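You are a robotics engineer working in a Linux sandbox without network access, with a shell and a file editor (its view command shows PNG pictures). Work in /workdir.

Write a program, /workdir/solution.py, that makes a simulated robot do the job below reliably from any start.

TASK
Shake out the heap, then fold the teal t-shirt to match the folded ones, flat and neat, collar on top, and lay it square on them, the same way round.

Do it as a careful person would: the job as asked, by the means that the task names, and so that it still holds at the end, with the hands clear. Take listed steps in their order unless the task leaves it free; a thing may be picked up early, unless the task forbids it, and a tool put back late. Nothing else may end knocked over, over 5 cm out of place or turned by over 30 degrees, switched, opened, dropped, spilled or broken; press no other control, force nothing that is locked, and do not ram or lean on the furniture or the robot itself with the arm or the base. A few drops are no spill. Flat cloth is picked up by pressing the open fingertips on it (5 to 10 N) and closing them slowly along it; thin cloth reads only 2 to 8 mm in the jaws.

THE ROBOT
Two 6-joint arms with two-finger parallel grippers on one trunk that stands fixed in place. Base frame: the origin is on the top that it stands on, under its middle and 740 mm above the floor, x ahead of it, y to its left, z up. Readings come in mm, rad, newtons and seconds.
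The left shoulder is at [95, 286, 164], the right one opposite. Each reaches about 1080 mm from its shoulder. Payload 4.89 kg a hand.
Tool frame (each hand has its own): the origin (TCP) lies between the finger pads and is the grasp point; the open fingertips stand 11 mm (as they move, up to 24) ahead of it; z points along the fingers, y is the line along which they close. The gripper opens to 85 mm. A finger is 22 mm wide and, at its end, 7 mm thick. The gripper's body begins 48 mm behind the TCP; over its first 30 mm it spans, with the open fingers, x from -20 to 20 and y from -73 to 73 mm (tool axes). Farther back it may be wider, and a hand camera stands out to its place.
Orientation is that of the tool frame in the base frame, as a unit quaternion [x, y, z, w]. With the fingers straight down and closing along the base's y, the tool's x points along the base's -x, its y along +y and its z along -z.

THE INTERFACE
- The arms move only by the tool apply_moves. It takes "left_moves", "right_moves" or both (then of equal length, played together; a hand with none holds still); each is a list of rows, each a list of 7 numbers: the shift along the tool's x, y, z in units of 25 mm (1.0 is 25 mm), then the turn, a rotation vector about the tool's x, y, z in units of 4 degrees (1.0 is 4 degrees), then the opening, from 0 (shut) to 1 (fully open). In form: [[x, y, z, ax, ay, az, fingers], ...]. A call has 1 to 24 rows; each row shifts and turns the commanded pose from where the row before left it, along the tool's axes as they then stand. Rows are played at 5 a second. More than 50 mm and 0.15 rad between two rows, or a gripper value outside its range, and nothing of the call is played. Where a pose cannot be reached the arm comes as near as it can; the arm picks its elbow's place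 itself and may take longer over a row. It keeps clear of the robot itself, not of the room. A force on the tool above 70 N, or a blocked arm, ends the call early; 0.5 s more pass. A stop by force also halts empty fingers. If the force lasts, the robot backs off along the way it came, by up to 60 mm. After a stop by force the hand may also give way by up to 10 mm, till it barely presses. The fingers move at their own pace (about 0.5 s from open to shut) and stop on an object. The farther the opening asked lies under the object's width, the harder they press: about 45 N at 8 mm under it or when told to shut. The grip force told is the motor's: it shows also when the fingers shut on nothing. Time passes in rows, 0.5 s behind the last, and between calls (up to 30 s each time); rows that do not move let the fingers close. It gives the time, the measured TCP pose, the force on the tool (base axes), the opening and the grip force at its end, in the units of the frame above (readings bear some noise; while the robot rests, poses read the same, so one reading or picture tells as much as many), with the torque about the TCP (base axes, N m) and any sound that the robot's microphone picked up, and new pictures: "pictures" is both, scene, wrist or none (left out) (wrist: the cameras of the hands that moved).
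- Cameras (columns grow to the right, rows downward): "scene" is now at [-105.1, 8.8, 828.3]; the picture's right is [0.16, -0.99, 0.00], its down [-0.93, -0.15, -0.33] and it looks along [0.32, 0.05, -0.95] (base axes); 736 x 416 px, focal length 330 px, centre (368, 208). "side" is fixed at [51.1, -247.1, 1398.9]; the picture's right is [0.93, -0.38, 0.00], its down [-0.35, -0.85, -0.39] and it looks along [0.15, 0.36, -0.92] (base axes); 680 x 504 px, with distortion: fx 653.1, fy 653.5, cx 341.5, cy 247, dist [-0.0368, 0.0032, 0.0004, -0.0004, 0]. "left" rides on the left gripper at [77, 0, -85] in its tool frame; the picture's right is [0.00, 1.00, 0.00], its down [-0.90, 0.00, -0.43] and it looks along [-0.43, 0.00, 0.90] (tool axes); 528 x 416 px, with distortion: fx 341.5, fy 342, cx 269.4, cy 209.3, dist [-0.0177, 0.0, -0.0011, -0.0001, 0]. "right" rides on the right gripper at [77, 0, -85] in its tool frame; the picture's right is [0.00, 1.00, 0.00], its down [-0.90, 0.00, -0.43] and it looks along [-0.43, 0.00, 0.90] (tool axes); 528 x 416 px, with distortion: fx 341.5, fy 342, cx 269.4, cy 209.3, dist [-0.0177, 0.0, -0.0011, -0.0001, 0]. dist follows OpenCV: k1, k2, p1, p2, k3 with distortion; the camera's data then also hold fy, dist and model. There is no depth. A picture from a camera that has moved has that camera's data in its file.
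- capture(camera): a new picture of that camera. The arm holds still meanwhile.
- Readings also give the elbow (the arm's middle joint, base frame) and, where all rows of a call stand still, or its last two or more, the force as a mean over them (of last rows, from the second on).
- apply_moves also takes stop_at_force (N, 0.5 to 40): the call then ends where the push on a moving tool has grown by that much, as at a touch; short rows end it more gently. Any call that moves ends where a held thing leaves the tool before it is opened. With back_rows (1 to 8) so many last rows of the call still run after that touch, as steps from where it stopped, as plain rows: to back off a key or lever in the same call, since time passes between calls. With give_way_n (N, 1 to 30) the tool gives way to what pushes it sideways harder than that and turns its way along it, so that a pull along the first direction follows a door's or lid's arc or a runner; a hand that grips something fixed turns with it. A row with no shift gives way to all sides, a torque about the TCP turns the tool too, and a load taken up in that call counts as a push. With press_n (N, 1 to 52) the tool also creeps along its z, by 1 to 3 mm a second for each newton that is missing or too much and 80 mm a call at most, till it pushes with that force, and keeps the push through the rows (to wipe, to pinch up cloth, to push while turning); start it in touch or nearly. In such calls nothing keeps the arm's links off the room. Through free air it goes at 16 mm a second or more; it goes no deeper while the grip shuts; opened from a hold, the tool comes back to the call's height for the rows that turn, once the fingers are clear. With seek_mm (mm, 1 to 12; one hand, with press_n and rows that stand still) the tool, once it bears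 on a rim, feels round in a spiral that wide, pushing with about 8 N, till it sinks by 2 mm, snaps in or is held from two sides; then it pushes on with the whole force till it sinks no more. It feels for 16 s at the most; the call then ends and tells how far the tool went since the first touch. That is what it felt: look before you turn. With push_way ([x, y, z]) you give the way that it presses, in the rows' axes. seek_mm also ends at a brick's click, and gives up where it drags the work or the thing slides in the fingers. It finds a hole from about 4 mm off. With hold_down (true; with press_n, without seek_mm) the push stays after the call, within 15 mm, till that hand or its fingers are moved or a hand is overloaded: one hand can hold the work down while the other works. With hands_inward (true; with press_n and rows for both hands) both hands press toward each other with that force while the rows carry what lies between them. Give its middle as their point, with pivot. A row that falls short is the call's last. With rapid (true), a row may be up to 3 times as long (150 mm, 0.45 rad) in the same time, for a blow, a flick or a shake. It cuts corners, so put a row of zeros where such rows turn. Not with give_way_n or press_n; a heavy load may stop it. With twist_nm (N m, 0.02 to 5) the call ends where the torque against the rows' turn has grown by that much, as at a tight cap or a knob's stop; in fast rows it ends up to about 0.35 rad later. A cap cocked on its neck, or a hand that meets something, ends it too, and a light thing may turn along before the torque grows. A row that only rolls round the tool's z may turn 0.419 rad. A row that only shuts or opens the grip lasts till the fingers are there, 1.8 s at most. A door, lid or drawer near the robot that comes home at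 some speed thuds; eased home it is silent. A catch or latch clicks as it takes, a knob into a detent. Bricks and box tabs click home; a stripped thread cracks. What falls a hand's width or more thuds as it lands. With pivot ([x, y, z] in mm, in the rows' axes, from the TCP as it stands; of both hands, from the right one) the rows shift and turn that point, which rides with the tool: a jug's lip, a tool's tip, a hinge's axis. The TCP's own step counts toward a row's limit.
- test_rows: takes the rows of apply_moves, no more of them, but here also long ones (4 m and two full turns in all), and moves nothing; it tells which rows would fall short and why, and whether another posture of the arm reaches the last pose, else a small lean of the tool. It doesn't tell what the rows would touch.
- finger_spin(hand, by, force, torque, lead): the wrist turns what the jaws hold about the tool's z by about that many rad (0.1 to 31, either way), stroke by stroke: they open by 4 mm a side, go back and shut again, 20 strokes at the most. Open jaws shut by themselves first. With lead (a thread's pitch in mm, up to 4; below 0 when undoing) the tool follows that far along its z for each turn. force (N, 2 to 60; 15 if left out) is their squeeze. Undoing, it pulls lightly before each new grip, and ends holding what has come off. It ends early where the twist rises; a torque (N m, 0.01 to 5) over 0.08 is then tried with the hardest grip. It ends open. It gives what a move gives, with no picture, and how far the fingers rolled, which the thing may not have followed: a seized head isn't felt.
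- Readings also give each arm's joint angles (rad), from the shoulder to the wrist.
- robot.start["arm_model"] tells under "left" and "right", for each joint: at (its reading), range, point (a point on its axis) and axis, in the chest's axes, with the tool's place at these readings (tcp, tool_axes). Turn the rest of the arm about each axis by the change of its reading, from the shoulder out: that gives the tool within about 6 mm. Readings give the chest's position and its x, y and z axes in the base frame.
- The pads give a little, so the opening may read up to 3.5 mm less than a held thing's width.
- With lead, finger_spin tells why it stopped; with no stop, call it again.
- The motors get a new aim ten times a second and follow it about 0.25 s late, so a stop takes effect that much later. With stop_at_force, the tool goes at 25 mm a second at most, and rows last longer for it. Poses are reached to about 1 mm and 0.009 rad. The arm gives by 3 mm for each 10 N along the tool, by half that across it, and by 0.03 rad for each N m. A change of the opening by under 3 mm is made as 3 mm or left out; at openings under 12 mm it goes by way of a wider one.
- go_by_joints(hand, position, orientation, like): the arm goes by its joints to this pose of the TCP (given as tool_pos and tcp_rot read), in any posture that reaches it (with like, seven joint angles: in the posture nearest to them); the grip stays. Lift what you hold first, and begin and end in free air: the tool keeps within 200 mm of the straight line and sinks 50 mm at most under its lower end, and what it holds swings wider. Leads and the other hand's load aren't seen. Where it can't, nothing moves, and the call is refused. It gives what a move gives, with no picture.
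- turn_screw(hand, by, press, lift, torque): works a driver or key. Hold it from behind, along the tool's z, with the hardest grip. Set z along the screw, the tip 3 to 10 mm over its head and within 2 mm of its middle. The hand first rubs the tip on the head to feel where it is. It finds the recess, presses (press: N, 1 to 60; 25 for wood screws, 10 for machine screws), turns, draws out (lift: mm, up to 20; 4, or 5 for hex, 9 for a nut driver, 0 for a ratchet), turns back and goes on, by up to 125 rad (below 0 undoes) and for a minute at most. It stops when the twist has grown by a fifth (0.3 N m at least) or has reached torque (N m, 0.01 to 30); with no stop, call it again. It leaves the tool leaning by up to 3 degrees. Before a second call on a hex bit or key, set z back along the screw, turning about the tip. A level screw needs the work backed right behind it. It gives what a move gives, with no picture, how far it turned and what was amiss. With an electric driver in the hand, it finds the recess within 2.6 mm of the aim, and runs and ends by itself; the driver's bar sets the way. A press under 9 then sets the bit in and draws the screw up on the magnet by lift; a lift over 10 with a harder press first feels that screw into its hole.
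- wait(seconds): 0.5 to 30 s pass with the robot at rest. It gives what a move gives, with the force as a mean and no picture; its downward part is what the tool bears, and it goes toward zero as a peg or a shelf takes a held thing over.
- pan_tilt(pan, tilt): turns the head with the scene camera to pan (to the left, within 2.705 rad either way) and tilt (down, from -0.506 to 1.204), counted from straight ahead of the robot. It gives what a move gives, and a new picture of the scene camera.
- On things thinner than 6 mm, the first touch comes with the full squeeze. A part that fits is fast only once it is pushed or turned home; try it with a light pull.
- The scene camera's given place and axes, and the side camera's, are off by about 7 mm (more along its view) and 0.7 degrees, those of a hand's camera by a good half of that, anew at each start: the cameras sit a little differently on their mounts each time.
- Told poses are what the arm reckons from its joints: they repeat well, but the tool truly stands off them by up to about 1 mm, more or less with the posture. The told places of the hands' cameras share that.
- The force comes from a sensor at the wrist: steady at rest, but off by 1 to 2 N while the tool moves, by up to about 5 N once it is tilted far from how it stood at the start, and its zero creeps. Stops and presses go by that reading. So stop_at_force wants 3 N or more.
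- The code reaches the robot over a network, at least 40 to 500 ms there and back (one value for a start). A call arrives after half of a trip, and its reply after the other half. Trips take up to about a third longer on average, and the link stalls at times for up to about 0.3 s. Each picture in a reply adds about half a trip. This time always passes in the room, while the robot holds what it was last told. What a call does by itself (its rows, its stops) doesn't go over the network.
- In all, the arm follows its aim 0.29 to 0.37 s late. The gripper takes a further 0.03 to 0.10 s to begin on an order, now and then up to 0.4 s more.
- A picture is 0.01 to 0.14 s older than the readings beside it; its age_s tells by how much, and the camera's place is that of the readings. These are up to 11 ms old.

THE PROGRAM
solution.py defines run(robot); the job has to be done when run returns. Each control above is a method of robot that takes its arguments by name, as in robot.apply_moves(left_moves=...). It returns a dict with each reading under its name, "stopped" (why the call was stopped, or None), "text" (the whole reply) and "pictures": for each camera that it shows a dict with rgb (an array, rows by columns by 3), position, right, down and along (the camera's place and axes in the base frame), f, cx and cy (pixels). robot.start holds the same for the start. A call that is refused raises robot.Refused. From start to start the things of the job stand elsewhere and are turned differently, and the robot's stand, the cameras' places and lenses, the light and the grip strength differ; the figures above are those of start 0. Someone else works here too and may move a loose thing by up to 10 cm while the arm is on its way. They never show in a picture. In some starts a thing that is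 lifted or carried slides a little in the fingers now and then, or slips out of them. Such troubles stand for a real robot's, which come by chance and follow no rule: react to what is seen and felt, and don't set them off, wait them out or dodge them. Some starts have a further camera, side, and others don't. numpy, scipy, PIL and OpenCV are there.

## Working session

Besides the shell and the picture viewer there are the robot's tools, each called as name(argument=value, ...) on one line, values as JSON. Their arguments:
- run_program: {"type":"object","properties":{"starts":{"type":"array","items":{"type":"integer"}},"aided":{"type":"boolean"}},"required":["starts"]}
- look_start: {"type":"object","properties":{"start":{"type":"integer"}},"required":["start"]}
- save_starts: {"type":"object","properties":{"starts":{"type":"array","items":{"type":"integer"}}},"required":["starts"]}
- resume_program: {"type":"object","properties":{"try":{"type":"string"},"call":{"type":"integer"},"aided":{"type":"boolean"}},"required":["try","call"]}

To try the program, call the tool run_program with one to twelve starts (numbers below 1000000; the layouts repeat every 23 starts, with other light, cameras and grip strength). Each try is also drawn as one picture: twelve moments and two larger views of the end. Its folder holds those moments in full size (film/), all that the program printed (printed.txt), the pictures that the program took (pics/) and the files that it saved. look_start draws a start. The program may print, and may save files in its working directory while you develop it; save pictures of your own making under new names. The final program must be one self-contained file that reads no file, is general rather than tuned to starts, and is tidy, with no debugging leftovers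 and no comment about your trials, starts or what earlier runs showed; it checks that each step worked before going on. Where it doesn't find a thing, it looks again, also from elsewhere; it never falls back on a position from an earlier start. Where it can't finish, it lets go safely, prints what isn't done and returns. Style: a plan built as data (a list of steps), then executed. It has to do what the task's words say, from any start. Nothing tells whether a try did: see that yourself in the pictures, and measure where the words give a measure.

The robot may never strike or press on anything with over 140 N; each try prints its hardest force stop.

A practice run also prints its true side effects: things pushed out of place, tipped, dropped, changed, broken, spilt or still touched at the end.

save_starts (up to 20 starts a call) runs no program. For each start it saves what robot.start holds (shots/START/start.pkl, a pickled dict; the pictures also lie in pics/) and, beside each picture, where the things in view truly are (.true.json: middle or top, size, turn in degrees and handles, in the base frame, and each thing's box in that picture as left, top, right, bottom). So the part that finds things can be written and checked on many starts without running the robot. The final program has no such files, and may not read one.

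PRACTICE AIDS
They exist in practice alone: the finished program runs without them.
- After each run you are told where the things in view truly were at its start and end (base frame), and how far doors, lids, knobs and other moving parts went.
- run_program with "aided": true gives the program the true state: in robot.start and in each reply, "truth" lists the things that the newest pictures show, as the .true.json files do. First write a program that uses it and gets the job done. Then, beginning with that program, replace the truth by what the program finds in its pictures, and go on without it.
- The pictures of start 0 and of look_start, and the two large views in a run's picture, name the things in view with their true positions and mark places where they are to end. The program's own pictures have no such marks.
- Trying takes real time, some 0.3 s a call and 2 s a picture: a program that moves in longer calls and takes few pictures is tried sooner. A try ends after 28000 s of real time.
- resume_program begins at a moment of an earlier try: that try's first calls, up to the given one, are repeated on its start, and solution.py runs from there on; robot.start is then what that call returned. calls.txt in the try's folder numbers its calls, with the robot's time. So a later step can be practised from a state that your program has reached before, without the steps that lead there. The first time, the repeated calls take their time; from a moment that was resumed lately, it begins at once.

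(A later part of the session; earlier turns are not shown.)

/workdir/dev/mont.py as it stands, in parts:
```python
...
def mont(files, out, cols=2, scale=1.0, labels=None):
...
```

View /workdir/dev/a.png

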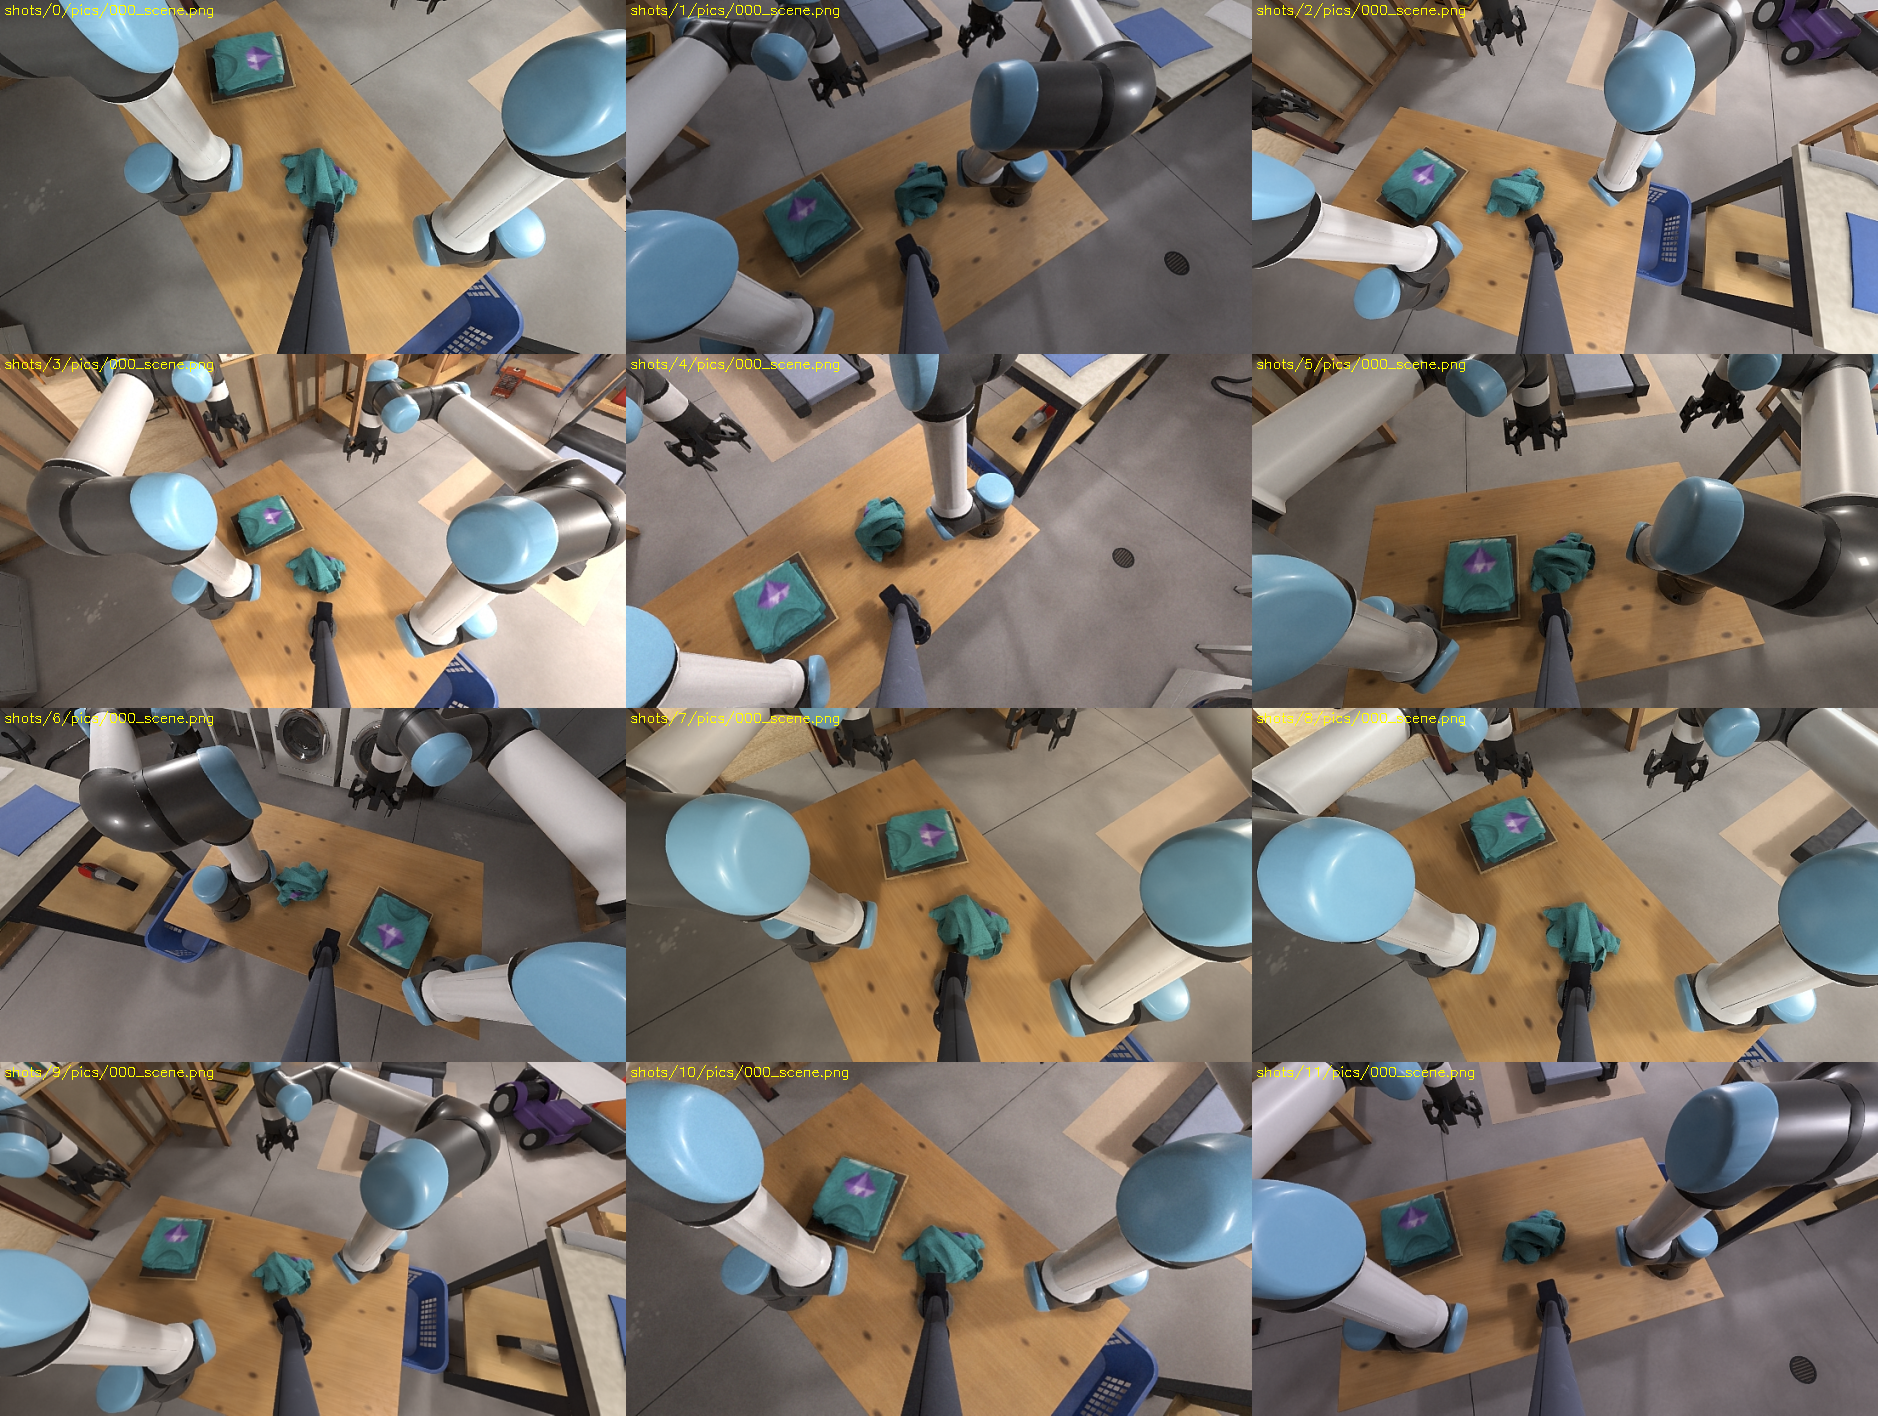

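View /workdir/dev/b.png

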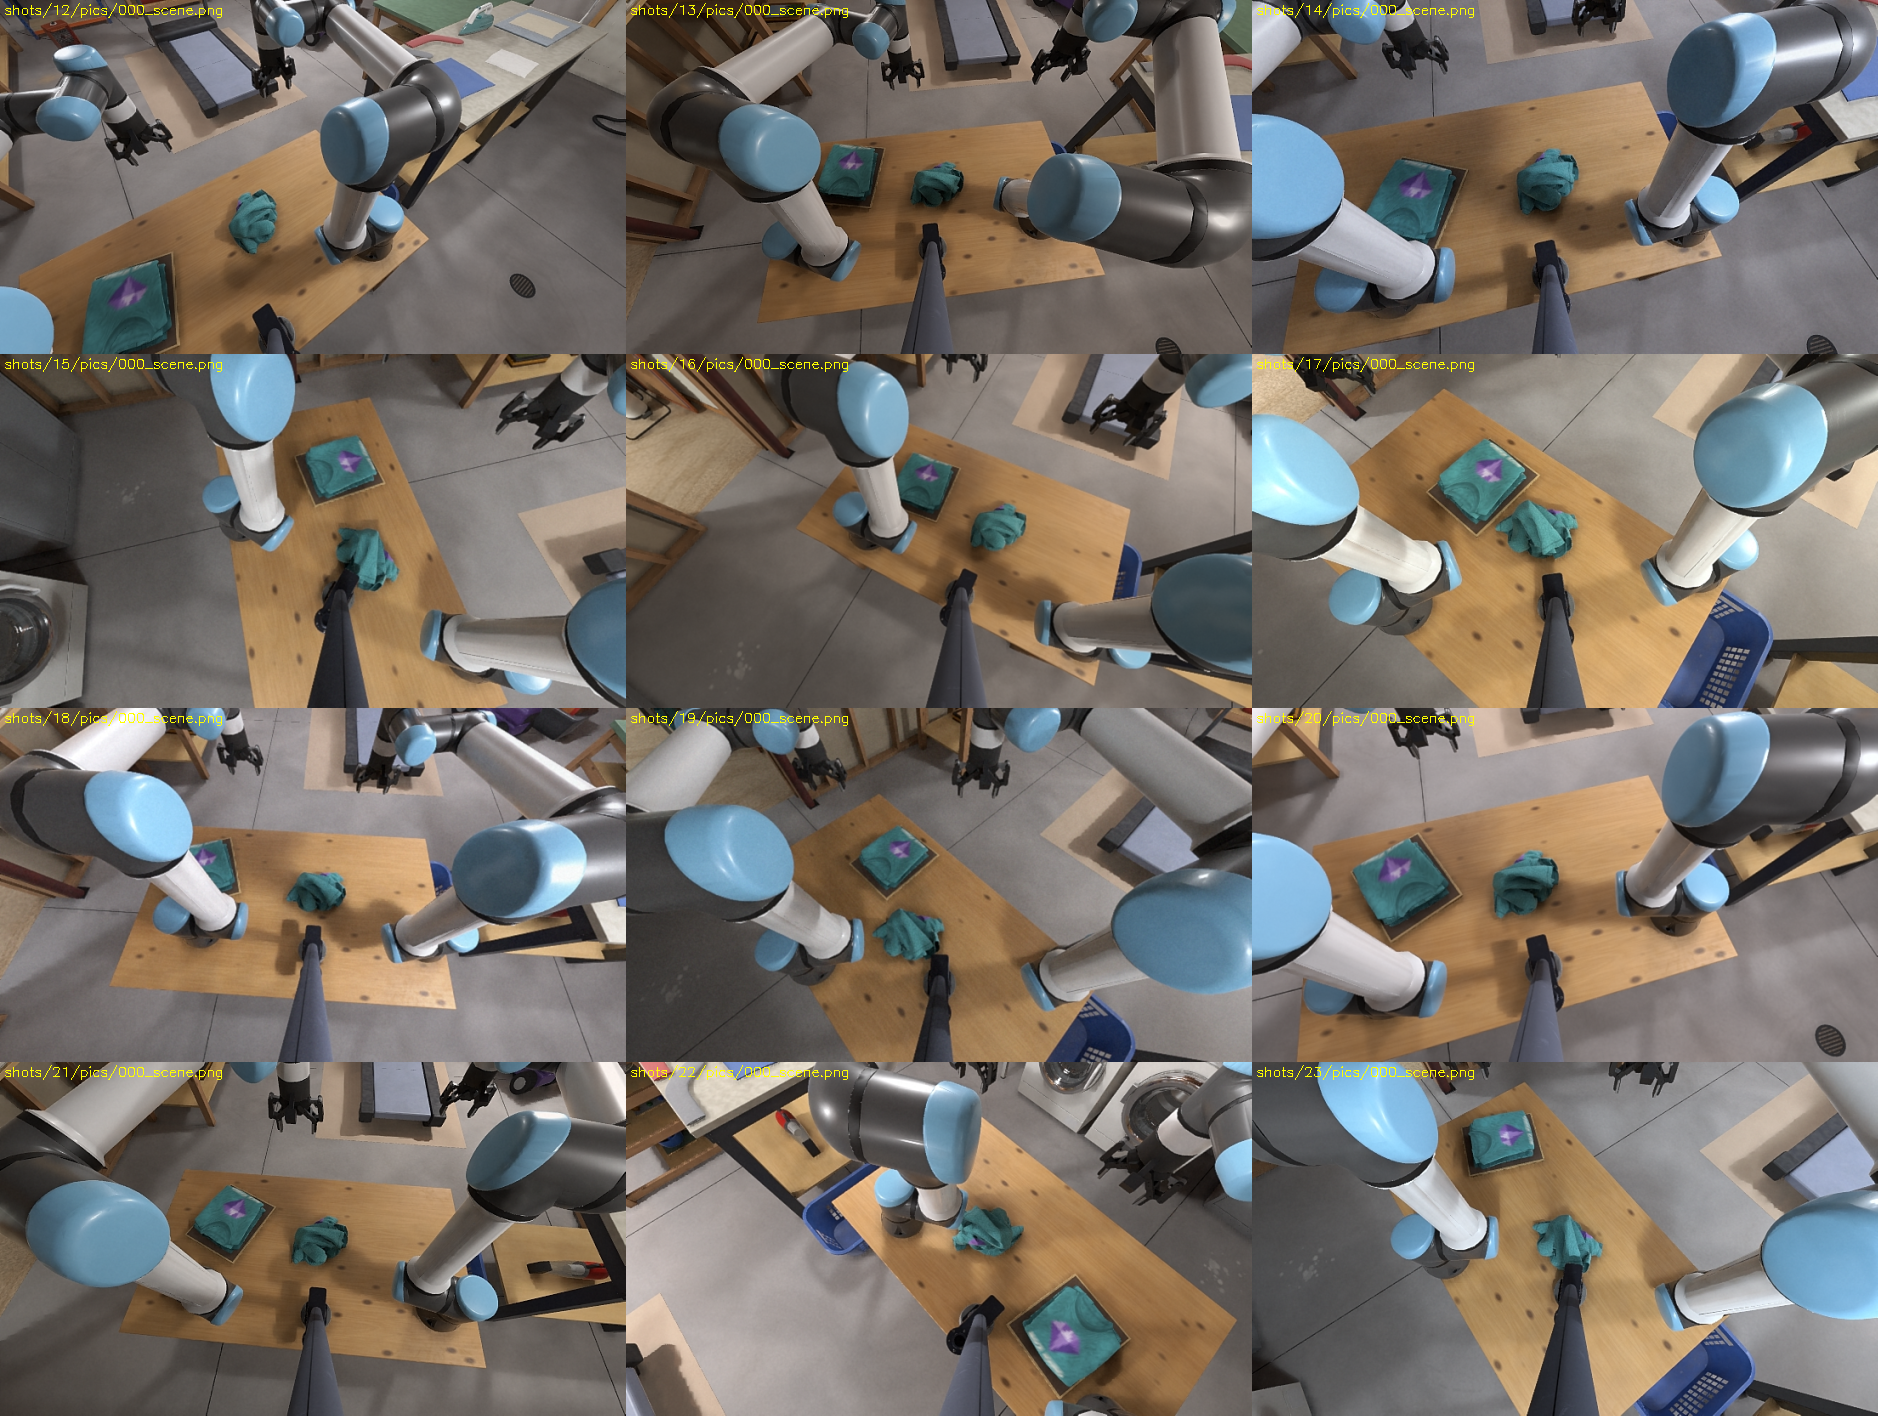

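```bash
cd /workdir; python3 - <<'E'
import json,pickle,glob
for i in range(28):
    d=pickle.load(open(f'/workdir/shots/{i}/start.pkl','rb'))
    seen={}
    for f in sorted(glob.glob(f'shots/{i}/pics/*.true.json')):
        for t in json.load(open(f))['things']:
            seen[(t['name'],tuple(t['centre']))]=t
    print(i, 'scene',d['pictures']['scene']['position'],round(d['pictures']['scene']['f']),'side',d['pictures']['side']['position'],d['pictures']['side']['rgb'].shape, 'bases',d['arm_model']['left']['point'][0],d['arm_model']['right']['point'][0])
    for k,t in seen.items():
        print('    ',t['name'],t['centre'],t.get('size',''),t.get('yaw',''),t.get('lies_open',''),t.get('top_z',''))
E
```

```text
0 scene [-105.1    8.8  828.3] 330 side [  51.1 -247.1 1398.9] (504, 680, 3) bases [60.0, 420.0, 0.0] [60.0, -420.0, 0.0]
     teal t-shirt [158.0, 30.0, 30.0]   0.18 88.0
     folded teal t-shirt [539.0, 343.0, 40.0] [215.0, 244.0, 21.0] 25.0  
     folded teal t-shirt [531.0, 348.0, 19.0] [215.0, 244.0, 21.0] 22.0  
     shirt display board [534.0, 346.0, 5.0] [240.0, 290.0, 9.0] 24.0  
1 scene [-104.2  -32.5  835. ] 286 side [ 124.5 -279.2 1000.4] (504, 680, 3) bases [60.0, 420.0, 0.0] [60.0, -420.0, 0.0]
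     teal t-shirt [210.0, -130.0, 30.0]   0.18 88.0
     folded teal t-shirt [312.0, 255.0, 40.0] [215.0, 244.0, 21.0] 102.0  
     folded teal t-shirt [301.0, 242.0, 19.0] [215.0, 244.0, 21.0] 99.0  
     shirt display board [307.0, 251.0, 5.0] [240.0, 290.0, 9.0] 101.0  
2 scene [-108.4  -28.3  830.5] 250 side [ 135.6   87.7 1111.7] (504, 680, 3) bases [60.0, 420.0, 0.0] [60.0, -420.0, 0.0]
     teal t-shirt [210.0, 12.0, 30.0]   0.17 88.0
     folded teal t-shirt [428.0, 330.0, 40.0] [215.0, 244.0, 21.0] 32.0  
     folded teal t-shirt [423.0, 339.0, 19.0] [215.0, 244.0, 21.0] 29.0  
     shirt display board [423.0, 334.0, 5.0] [240.0, 290.0, 9.0] 31.0  
3 scene [-88.8   9.  841.5] 250 side [ 244.  -151.8 1064.9] (504, 680, 3) bases [60.0, 420.0, 0.0] [60.0, -420.0, 0.0]
     teal t-shirt [217.0, 40.0, 30.0]   0.18 88.0
     folded teal t-shirt [432.0, 304.0, 40.0] [215.0, 244.0, 21.0] 36.0  
     folded teal t-shirt [429.0, 314.0, 19.0] [215.0, 244.0, 21.0] 34.0  
     shirt display board [427.0, 307.0, 5.0] [240.0, 290.0, 9.0] 35.0  
4 scene [-115.1  -40.1  831.5] 285 side [ 229.1 -177.5 1043.5] (504, 680, 3) bases [60.0, 420.0, 0.0] [60.0, -420.0, 0.0]
     teal t-shirt [288.0, -119.0, 30.0]   0.18 88.0
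     folded teal t-shirt [279.0, 285.0, 40.0] [215.0, 244.0, 21.0] 88.0  
5 scene [-95.  -11.8 836.1] 308 side [ 192.  -140.8  970.4] (504, 680, 3) bases [60.0, 420.0, 0.0] [60.0, -420.0, 0.0]
     teal t-shirt [189.0, -55.0, 30.0]   0.18 88.0
     folded teal t-shirt [193.0, 215.0, 40.0] [215.0, 244.0, 21.0] 87.0  
     folded teal t-shirt [184.0, 215.0, 19.0] [215.0, 244.0, 21.0] 85.0  
6 scene [-100.5   21.   833.7] 252 side [ 72.6  56.5 996.3] (504, 680, 3) bases [60.0, 420.0, 0.0] [60.0, -420.0, 0.0]
     teal t-shirt [234.0, 190.0, 30.0]   0.18 88.0
     folded teal t-shirt [168.0, -214.0, 40.0] [215.0, 244.0, 21.0] -101.0  
     folded teal t-shirt [177.0, -218.0, 19.0] [215.0, 244.0, 21.0] -104.0  
7 scene [-95.8  13.6 835.9] 326 side [ 241.2   54.7 1067.2] (504, 680, 3) bases [60.0, 420.0, 0.0] [60.0, -420.0, 0.0]
     teal t-shirt [181.0, -24.0, 30.0]   0.18 88.0
     folded teal t-shirt [459.0, 195.0, 40.0] [215.0, 244.0, 21.0] 27.0  
     folded teal t-shirt [452.0, 201.0, 19.0] [215.0, 244.0, 21.0] 24.0  
     shirt display board [454.0, 198.0, 5.0] [240.0, 290.0, 9.0] 26.0  
8 scene [-92.8  11.9 838.2] 340 side [  41.2   71.6 1014.3] (504, 680, 3) bases [60.0, 420.0, 0.0] [60.0, -420.0, 0.0]
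     teal t-shirt [170.0, 12.0, 30.0]   0.18 88.0
     folded teal t-shirt [516.0, 322.0, 40.0] [215.0, 244.0, 21.0] 38.0  
     folded teal t-shirt [511.0, 332.0, 19.0] [215.0, 244.0, 21.0] 35.0  
     shirt display board [510.0, 325.0, 5.0] [240.0, 290.0, 9.0] 37.0  
9 scene [-102.4  -33.   836.4] 249 side [ 336.3   -8.  1128.6] (504, 680, 3) bases [60.0, 420.0, 0.0] [60.0, -420.0, 0.0]
     teal t-shirt [174.0, -65.0, 30.0]   0.18 88.0
     folded teal t-shirt [521.0, 280.0, 40.0] [215.0, 244.0, 21.0] 58.0  
     folded teal t-shirt [504.0, 279.0, 19.0] [215.0, 244.0, 21.0] 56.0  
     shirt display board [515.0, 281.0, 5.0] [240.0, 290.0, 9.0] 57.0  
10 scene [-1.025e+02 -2.000e-01  8.296e+02] 341 side [ 218.   171.6 1101.6] (504, 680, 3) bases [60.0, 420.0, 0.0] [60.0, -420.0, 0.0]
     teal t-shirt [150.0, -33.0, 30.0]   0.18 88.0
     folded teal t-shirt [334.0, 252.0, 40.0] [215.0, 244.0, 21.0] 72.0  
     folded teal t-shirt [323.0, 251.0, 19.0] [215.0, 244.0, 21.0] 70.0  
     shirt display board [328.0, 251.0, 5.0] [240.0, 290.0, 9.0] 71.0  
11 scene [-101.9  -15.8  831.6] 291 side [ 235.5  -16.9 1014.8] (504, 680, 3) bases [60.0, 420.0, 0.0] [60.0, -420.0, 0.0]
     teal t-shirt [256.0, 0.0, 30.0]   0.18 88.0
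     folded teal t-shirt [391.0, 395.0, 40.0] [215.0, 244.0, 21.0] 98.0  
     folded teal t-shirt [379.0, 385.0, 19.0] [215.0, 244.0, 21.0] 95.0  
     shirt display board [386.0, 392.0, 5.0] [240.0, 290.0, 9.0] 97.0  
12 scene [-96.5 -45.9 848.7] 293 side [  26.9 -106.   923.5] (504, 680, 3) bases [60.0, 420.0, 0.0] [60.0, -420.0, 0.0]
     teal t-shirt [372.0, -120.0, 30.0]   0.18 88.0
13 scene [-96.4  -8.1 834.6] 251 side [ 196.5 -113.4  998.4] (504, 680, 3) bases [60.0, 420.0, 0.0] [60.0, -420.0, 0.0]
     teal t-shirt [256.0, -49.0, 30.0]   0.18 88.0
     folded teal t-shirt [359.0, 317.0, 40.0] [215.0, 244.0, 21.0] 79.0  
     folded teal t-shirt [350.0, 320.0, 19.0] [215.0, 244.0, 21.0] 76.0  
     shirt display board [353.0, 315.0, 5.0] [240.0, 290.0, 9.0] 77.0  
14 scene [-96.7 -14.3 835.2] 325 side [ 181.2   13.3 1343.1] (504, 680, 3) bases [60.0, 420.0, 0.0] [60.0, -420.0, 0.0]
     teal t-shirt [288.0, -47.0, 30.0]   0.18 88.0
     folded teal t-shirt [311.0, 369.0, 40.0] [215.0, 244.0, 21.0] 66.0  
     folded teal t-shirt [301.0, 365.0, 19.0] [215.0, 244.0, 21.0] 64.0  
     shirt display board [305.0, 369.0, 5.0] [240.0, 290.0, 9.0] 65.0  
15 scene [-109.4   30.1  830.6] 290 side [ 124.   142.6 1079.2] (504, 680, 3) bases [60.0, 420.0, 0.0] [60.0, -420.0, 0.0]
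     teal t-shirt [162.0, -21.0, 30.0]   0.18 88.0
     folded teal t-shirt [435.0, 225.0, 40.0] [215.0, 244.0, 21.0] 52.0  
     folded teal t-shirt [419.0, 227.0, 19.0] [215.0, 244.0, 21.0] 50.0  
     shirt display board [429.0, 226.0, 5.0] [240.0, 290.0, 9.0] 51.0  
16 scene [-107.4   26.4  830.6] 264 side [ 366.9 -266.6  952.3] (504, 680, 3) bases [60.0, 420.0, 0.0] [60.0, -420.0, 0.0]
     teal t-shirt [308.0, -29.0, 30.0]   0.17 88.0
     folded teal t-shirt [356.0, 333.0, 40.0] [215.0, 244.0, 21.0] 96.0  
     folded teal t-shirt [343.0, 324.0, 19.0] [215.0, 244.0, 21.0] 93.0  
     shirt display board [351.0, 330.0, 5.0] [240.0, 290.0, 9.0] 95.0  
17 scene [-100.3   -8.6  831.6] 345 side [  69.9  -41.  1426.4] (504, 680, 3) bases [60.0, 420.0, 0.0] [60.0, -420.0, 0.0]
     teal t-shirt [235.0, 21.0, 30.0]   0.18 88.0
     folded teal t-shirt [433.0, 185.0, 40.0] [215.0, 244.0, 21.0] 43.0  
     folded teal t-shirt [425.0, 190.0, 19.0] [215.0, 244.0, 21.0] 40.0  
     shirt display board [427.0, 187.0, 5.0] [240.0, 290.0, 9.0] 42.0  
18 scene [-98.1   3.8 832.9] 252 side [ 227.8   20.2 1022. ] (504, 680, 3) bases [60.0, 420.0, 0.0] [60.0, -420.0, 0.0]
     teal t-shirt [238.0, -11.0, 30.0]   0.18 88.0
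     folded teal t-shirt [310.0, 472.0, 40.0] [215.0, 244.0, 21.0] 111.0  
     folded teal t-shirt [301.0, 461.0, 19.0] [215.0, 244.0, 21.0] 108.0  
     shirt display board [306.0, 468.0, 5.0] [240.0, 290.0, 9.0] 110.0  
19 scene [-91.2   1.8 838.7] 282 side [ 162.1   -2.7 1062.3] (504, 680, 3) bases [60.0, 420.0, 0.0] [60.0, -420.0, 0.0]
     teal t-shirt [159.0, 101.0, 30.0]   0.18 88.0
     folded teal t-shirt [483.0, 198.0, 40.0] [215.0, 244.0, 21.0] 49.0  
     folded teal t-shirt [470.0, 201.0, 19.0] [215.0, 244.0, 21.0] 46.0  
     shirt display board [477.0, 200.0, 5.0] [240.0, 290.0, 9.0] 48.0  
20 scene [-100.7  -16.8  832.6] 338 side [  29.4 -257.   980.4] (504, 680, 3) bases [60.0, 420.0, 0.0] [60.0, -420.0, 0.0]
     teal t-shirt [268.0, -6.0, 30.0]   0.18 88.0
     folded teal t-shirt [370.0, 362.0, 40.0] [215.0, 244.0, 21.0] 115.0  
     folded teal t-shirt [362.0, 353.0, 19.0] [215.0, 244.0, 21.0] 112.0  
     shirt display board [366.0, 357.0, 5.0] [240.0, 290.0, 9.0] 113.0  
21 scene [-95.5   5.4 835.1] 277 side [ 205.4 -156.8 1042.7] (504, 680, 3) bases [60.0, 420.0, 0.0] [60.0, -420.0, 0.0]
     teal t-shirt [279.0, 7.0, 30.0]   0.18 88.0
     folded teal t-shirt [345.0, 370.0, 40.0] [215.0, 244.0, 21.0] 66.0  
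22 scene [-120.8   43.9  830.6] 307 side [ 178.9  138.2 1001.1] (504, 680, 3) bases [60.0, 420.0, 0.0] [60.0, -420.0, 0.0]
     teal t-shirt [234.0, 189.0, 30.0]   0.18 88.0
     folded teal t-shirt [182.0, -212.0, 40.0] [215.0, 244.0, 21.0] -98.0  
     folded teal t-shirt [191.0, -216.0, 19.0] [215.0, 244.0, 21.0] -101.0  
23 scene [-104.9    8.2  828.4] 300 side [  62.9   65.2 1408.9] (504, 680, 3) bases [60.0, 420.0, 0.0] [60.0, -420.0, 0.0]
     teal t-shirt [158.0, 30.0, 30.0]   0.18 88.0
     folded teal t-shirt [539.0, 343.0, 40.0] [215.0, 244.0, 21.0] 25.0  
     folded teal t-shirt [531.0, 348.0, 19.0] [215.0, 244.0, 21.0] 22.0  
     shirt display board [534.0, 346.0, 5.0] [240.0, 290.0, 9.0] 24.0  
24 scene [-95.7 -21.  837.6] 339 side [ -85.  -112.5 1328.1] (504, 680, 3) bases [60.0, 420.0, 0.0] [60.0, -420.0, 0.0]
     teal t-shirt [210.0, -130.0, 30.0]   0.18 88.0
     folded teal t-shirt [312.0, 255.0, 40.0] [215.0, 244.0, 21.0] 102.0  
     folded teal t-shirt [301.0, 242.0, 19.0] [215.0, 244.0, 21.0] 99.0  
     shirt display board [307.0, 251.0, 5.0] [240.0, 290.0, 9.0] 101.0  
25 scene [-102.     8.9  830.4] 330 side [ 263.9   23.3 1096.3] (504, 680, 3) bases [60.0, 420.0, 0.0] [60.0, -420.0, 0.0]
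     teal t-shirt [210.0, 12.0, 30.0]   0.17 88.0
     folded teal t-shirt [428.0, 330.0, 40.0] [215.0, 244.0, 21.0] 32.0  
     folded teal t-shirt [423.0, 339.0, 19.0] [215.0, 244.0, 21.0] 29.0  
     shirt display board [423.0, 334.0, 5.0] [240.0, 290.0, 9.0] 31.0  
26 scene [-93.8   2.  836.3] 293 side [ 202.4  -83.  1093.4] (504, 680, 3) bases [60.0, 420.0, 0.0] [60.0, -420.0, 0.0]
     teal t-shirt [217.0, 40.0, 30.0]   0.18 88.0
     folded teal t-shirt [432.0, 304.0, 40.0] [215.0, 244.0, 21.0] 36.0  
     folded teal t-shirt [429.0, 314.0, 19.0] [215.0, 244.0, 21.0] 34.0  
     shirt display board [427.0, 307.0, 5.0] [240.0, 290.0, 9.0] 35.0  
27 scene [-94.8  -4.9 835.6] 264 side [ 130.2  -82.7 1006.5] (504, 680, 3) bases [60.0, 420.0, 0.0] [60.0, -420.0, 0.0]
     teal t-shirt [288.0, -120.0, 30.0]   0.18 88.0
     folded teal t-shirt [279.0, 285.0, 40.0] [215.0, 244.0, 21.0] 88.0  
     folded teal t-shirt [270.0, 284.0, 19.0] [215.0, 244.0, 21.0] 85.0  
     shirt display board [274.0, 282.0, 5.0] [240.0, 290.0, 9.0] 86.0  
```

```bash
cd /workdir; cat > dev/util.py <<'E'
import numpy as np, cv2, pickle, json
def project(cam,P):
    P=np.asarray(P,float)
    d=P-np.asarray(cam['position'],float)
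    z=d@np.asarray(cam['along']); x=d@np.asarray(cam['right'])/z; y=d@np.asarray(cam['down'])/z
    if 'dist' in cam:
        k1,k2,p1,p2,k3=cam['dist']; r2=x*x+y*y; s=1+k1*r2+k2*r2*r2+k3*r2**3
        x,y=x*s+2*p1*x*y+p2*(r2+2*x*x), y*s+p1*(r2+2*y*y)+2*p2*x*y
        bad=r2>2
    else: bad=np.zeros_like(z,bool)
    u=cam['f']*x+cam['cx']; v=cam.get('fy',cam['f'])*y+cam['cy']
    bad|=z<1
    return np.stack([np.where(bad,-1e4,u),np.where(bad,-1e4,v)],-1)
def ortho(cam,z=0,x0=-300,x1=900,y0=-800,y1=800,res=2.5,grid=True):
    xs=np.arange(x1,x0,-res); ys=np.arange(y1,y0,-res)
    X,Y=np.meshgrid(xs,ys,indexing='ij')
    uv=project(cam,np.stack([X,Y,np.full_like(X,z)],-1)).astype(np.float32)
    im=cv2.remap(cam['rgb'],uv[...,0],uv[...,1],cv2.INTER_CUBIC)[...,::-1].copy()
    if grid:
        for x in range(-1000,1001,100):
            for y in range(-1000,1001,100):
                cv2.circle(im,(int(round((y1-y)/res)),int(round((x1-x)/res))),2 if x*y==0 else 1,(0,0,255) if x*y==0 else (255,255,255),-1)
    return im
def loadpic(f):
    c=json.load(open(f[:-4]+'.json')); c['rgb']=cv2.imread(f)[...,::-1].copy(); return c
E
cd dev; python3 - <<'E'
from util import *; from mont import mont
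for g in range(2):
    ims=[];labs=[]
    for i in range(12*g,12*g+12):
        d=pickle.load(open(f'/workdir/shots/{i}/start.pkl','rb'))
        a=ortho(d['pictures']['side']); b=ortho(d['pictures']['scene'])
        m=(a.sum(2)<5)|((a==255).all(2)); a[m]=b[m]
        ims.append(a); labs.append(str(i))
    mont(ims,f'o{g}.png',3,1.0,labs)
E
```

```text
(no output)
```

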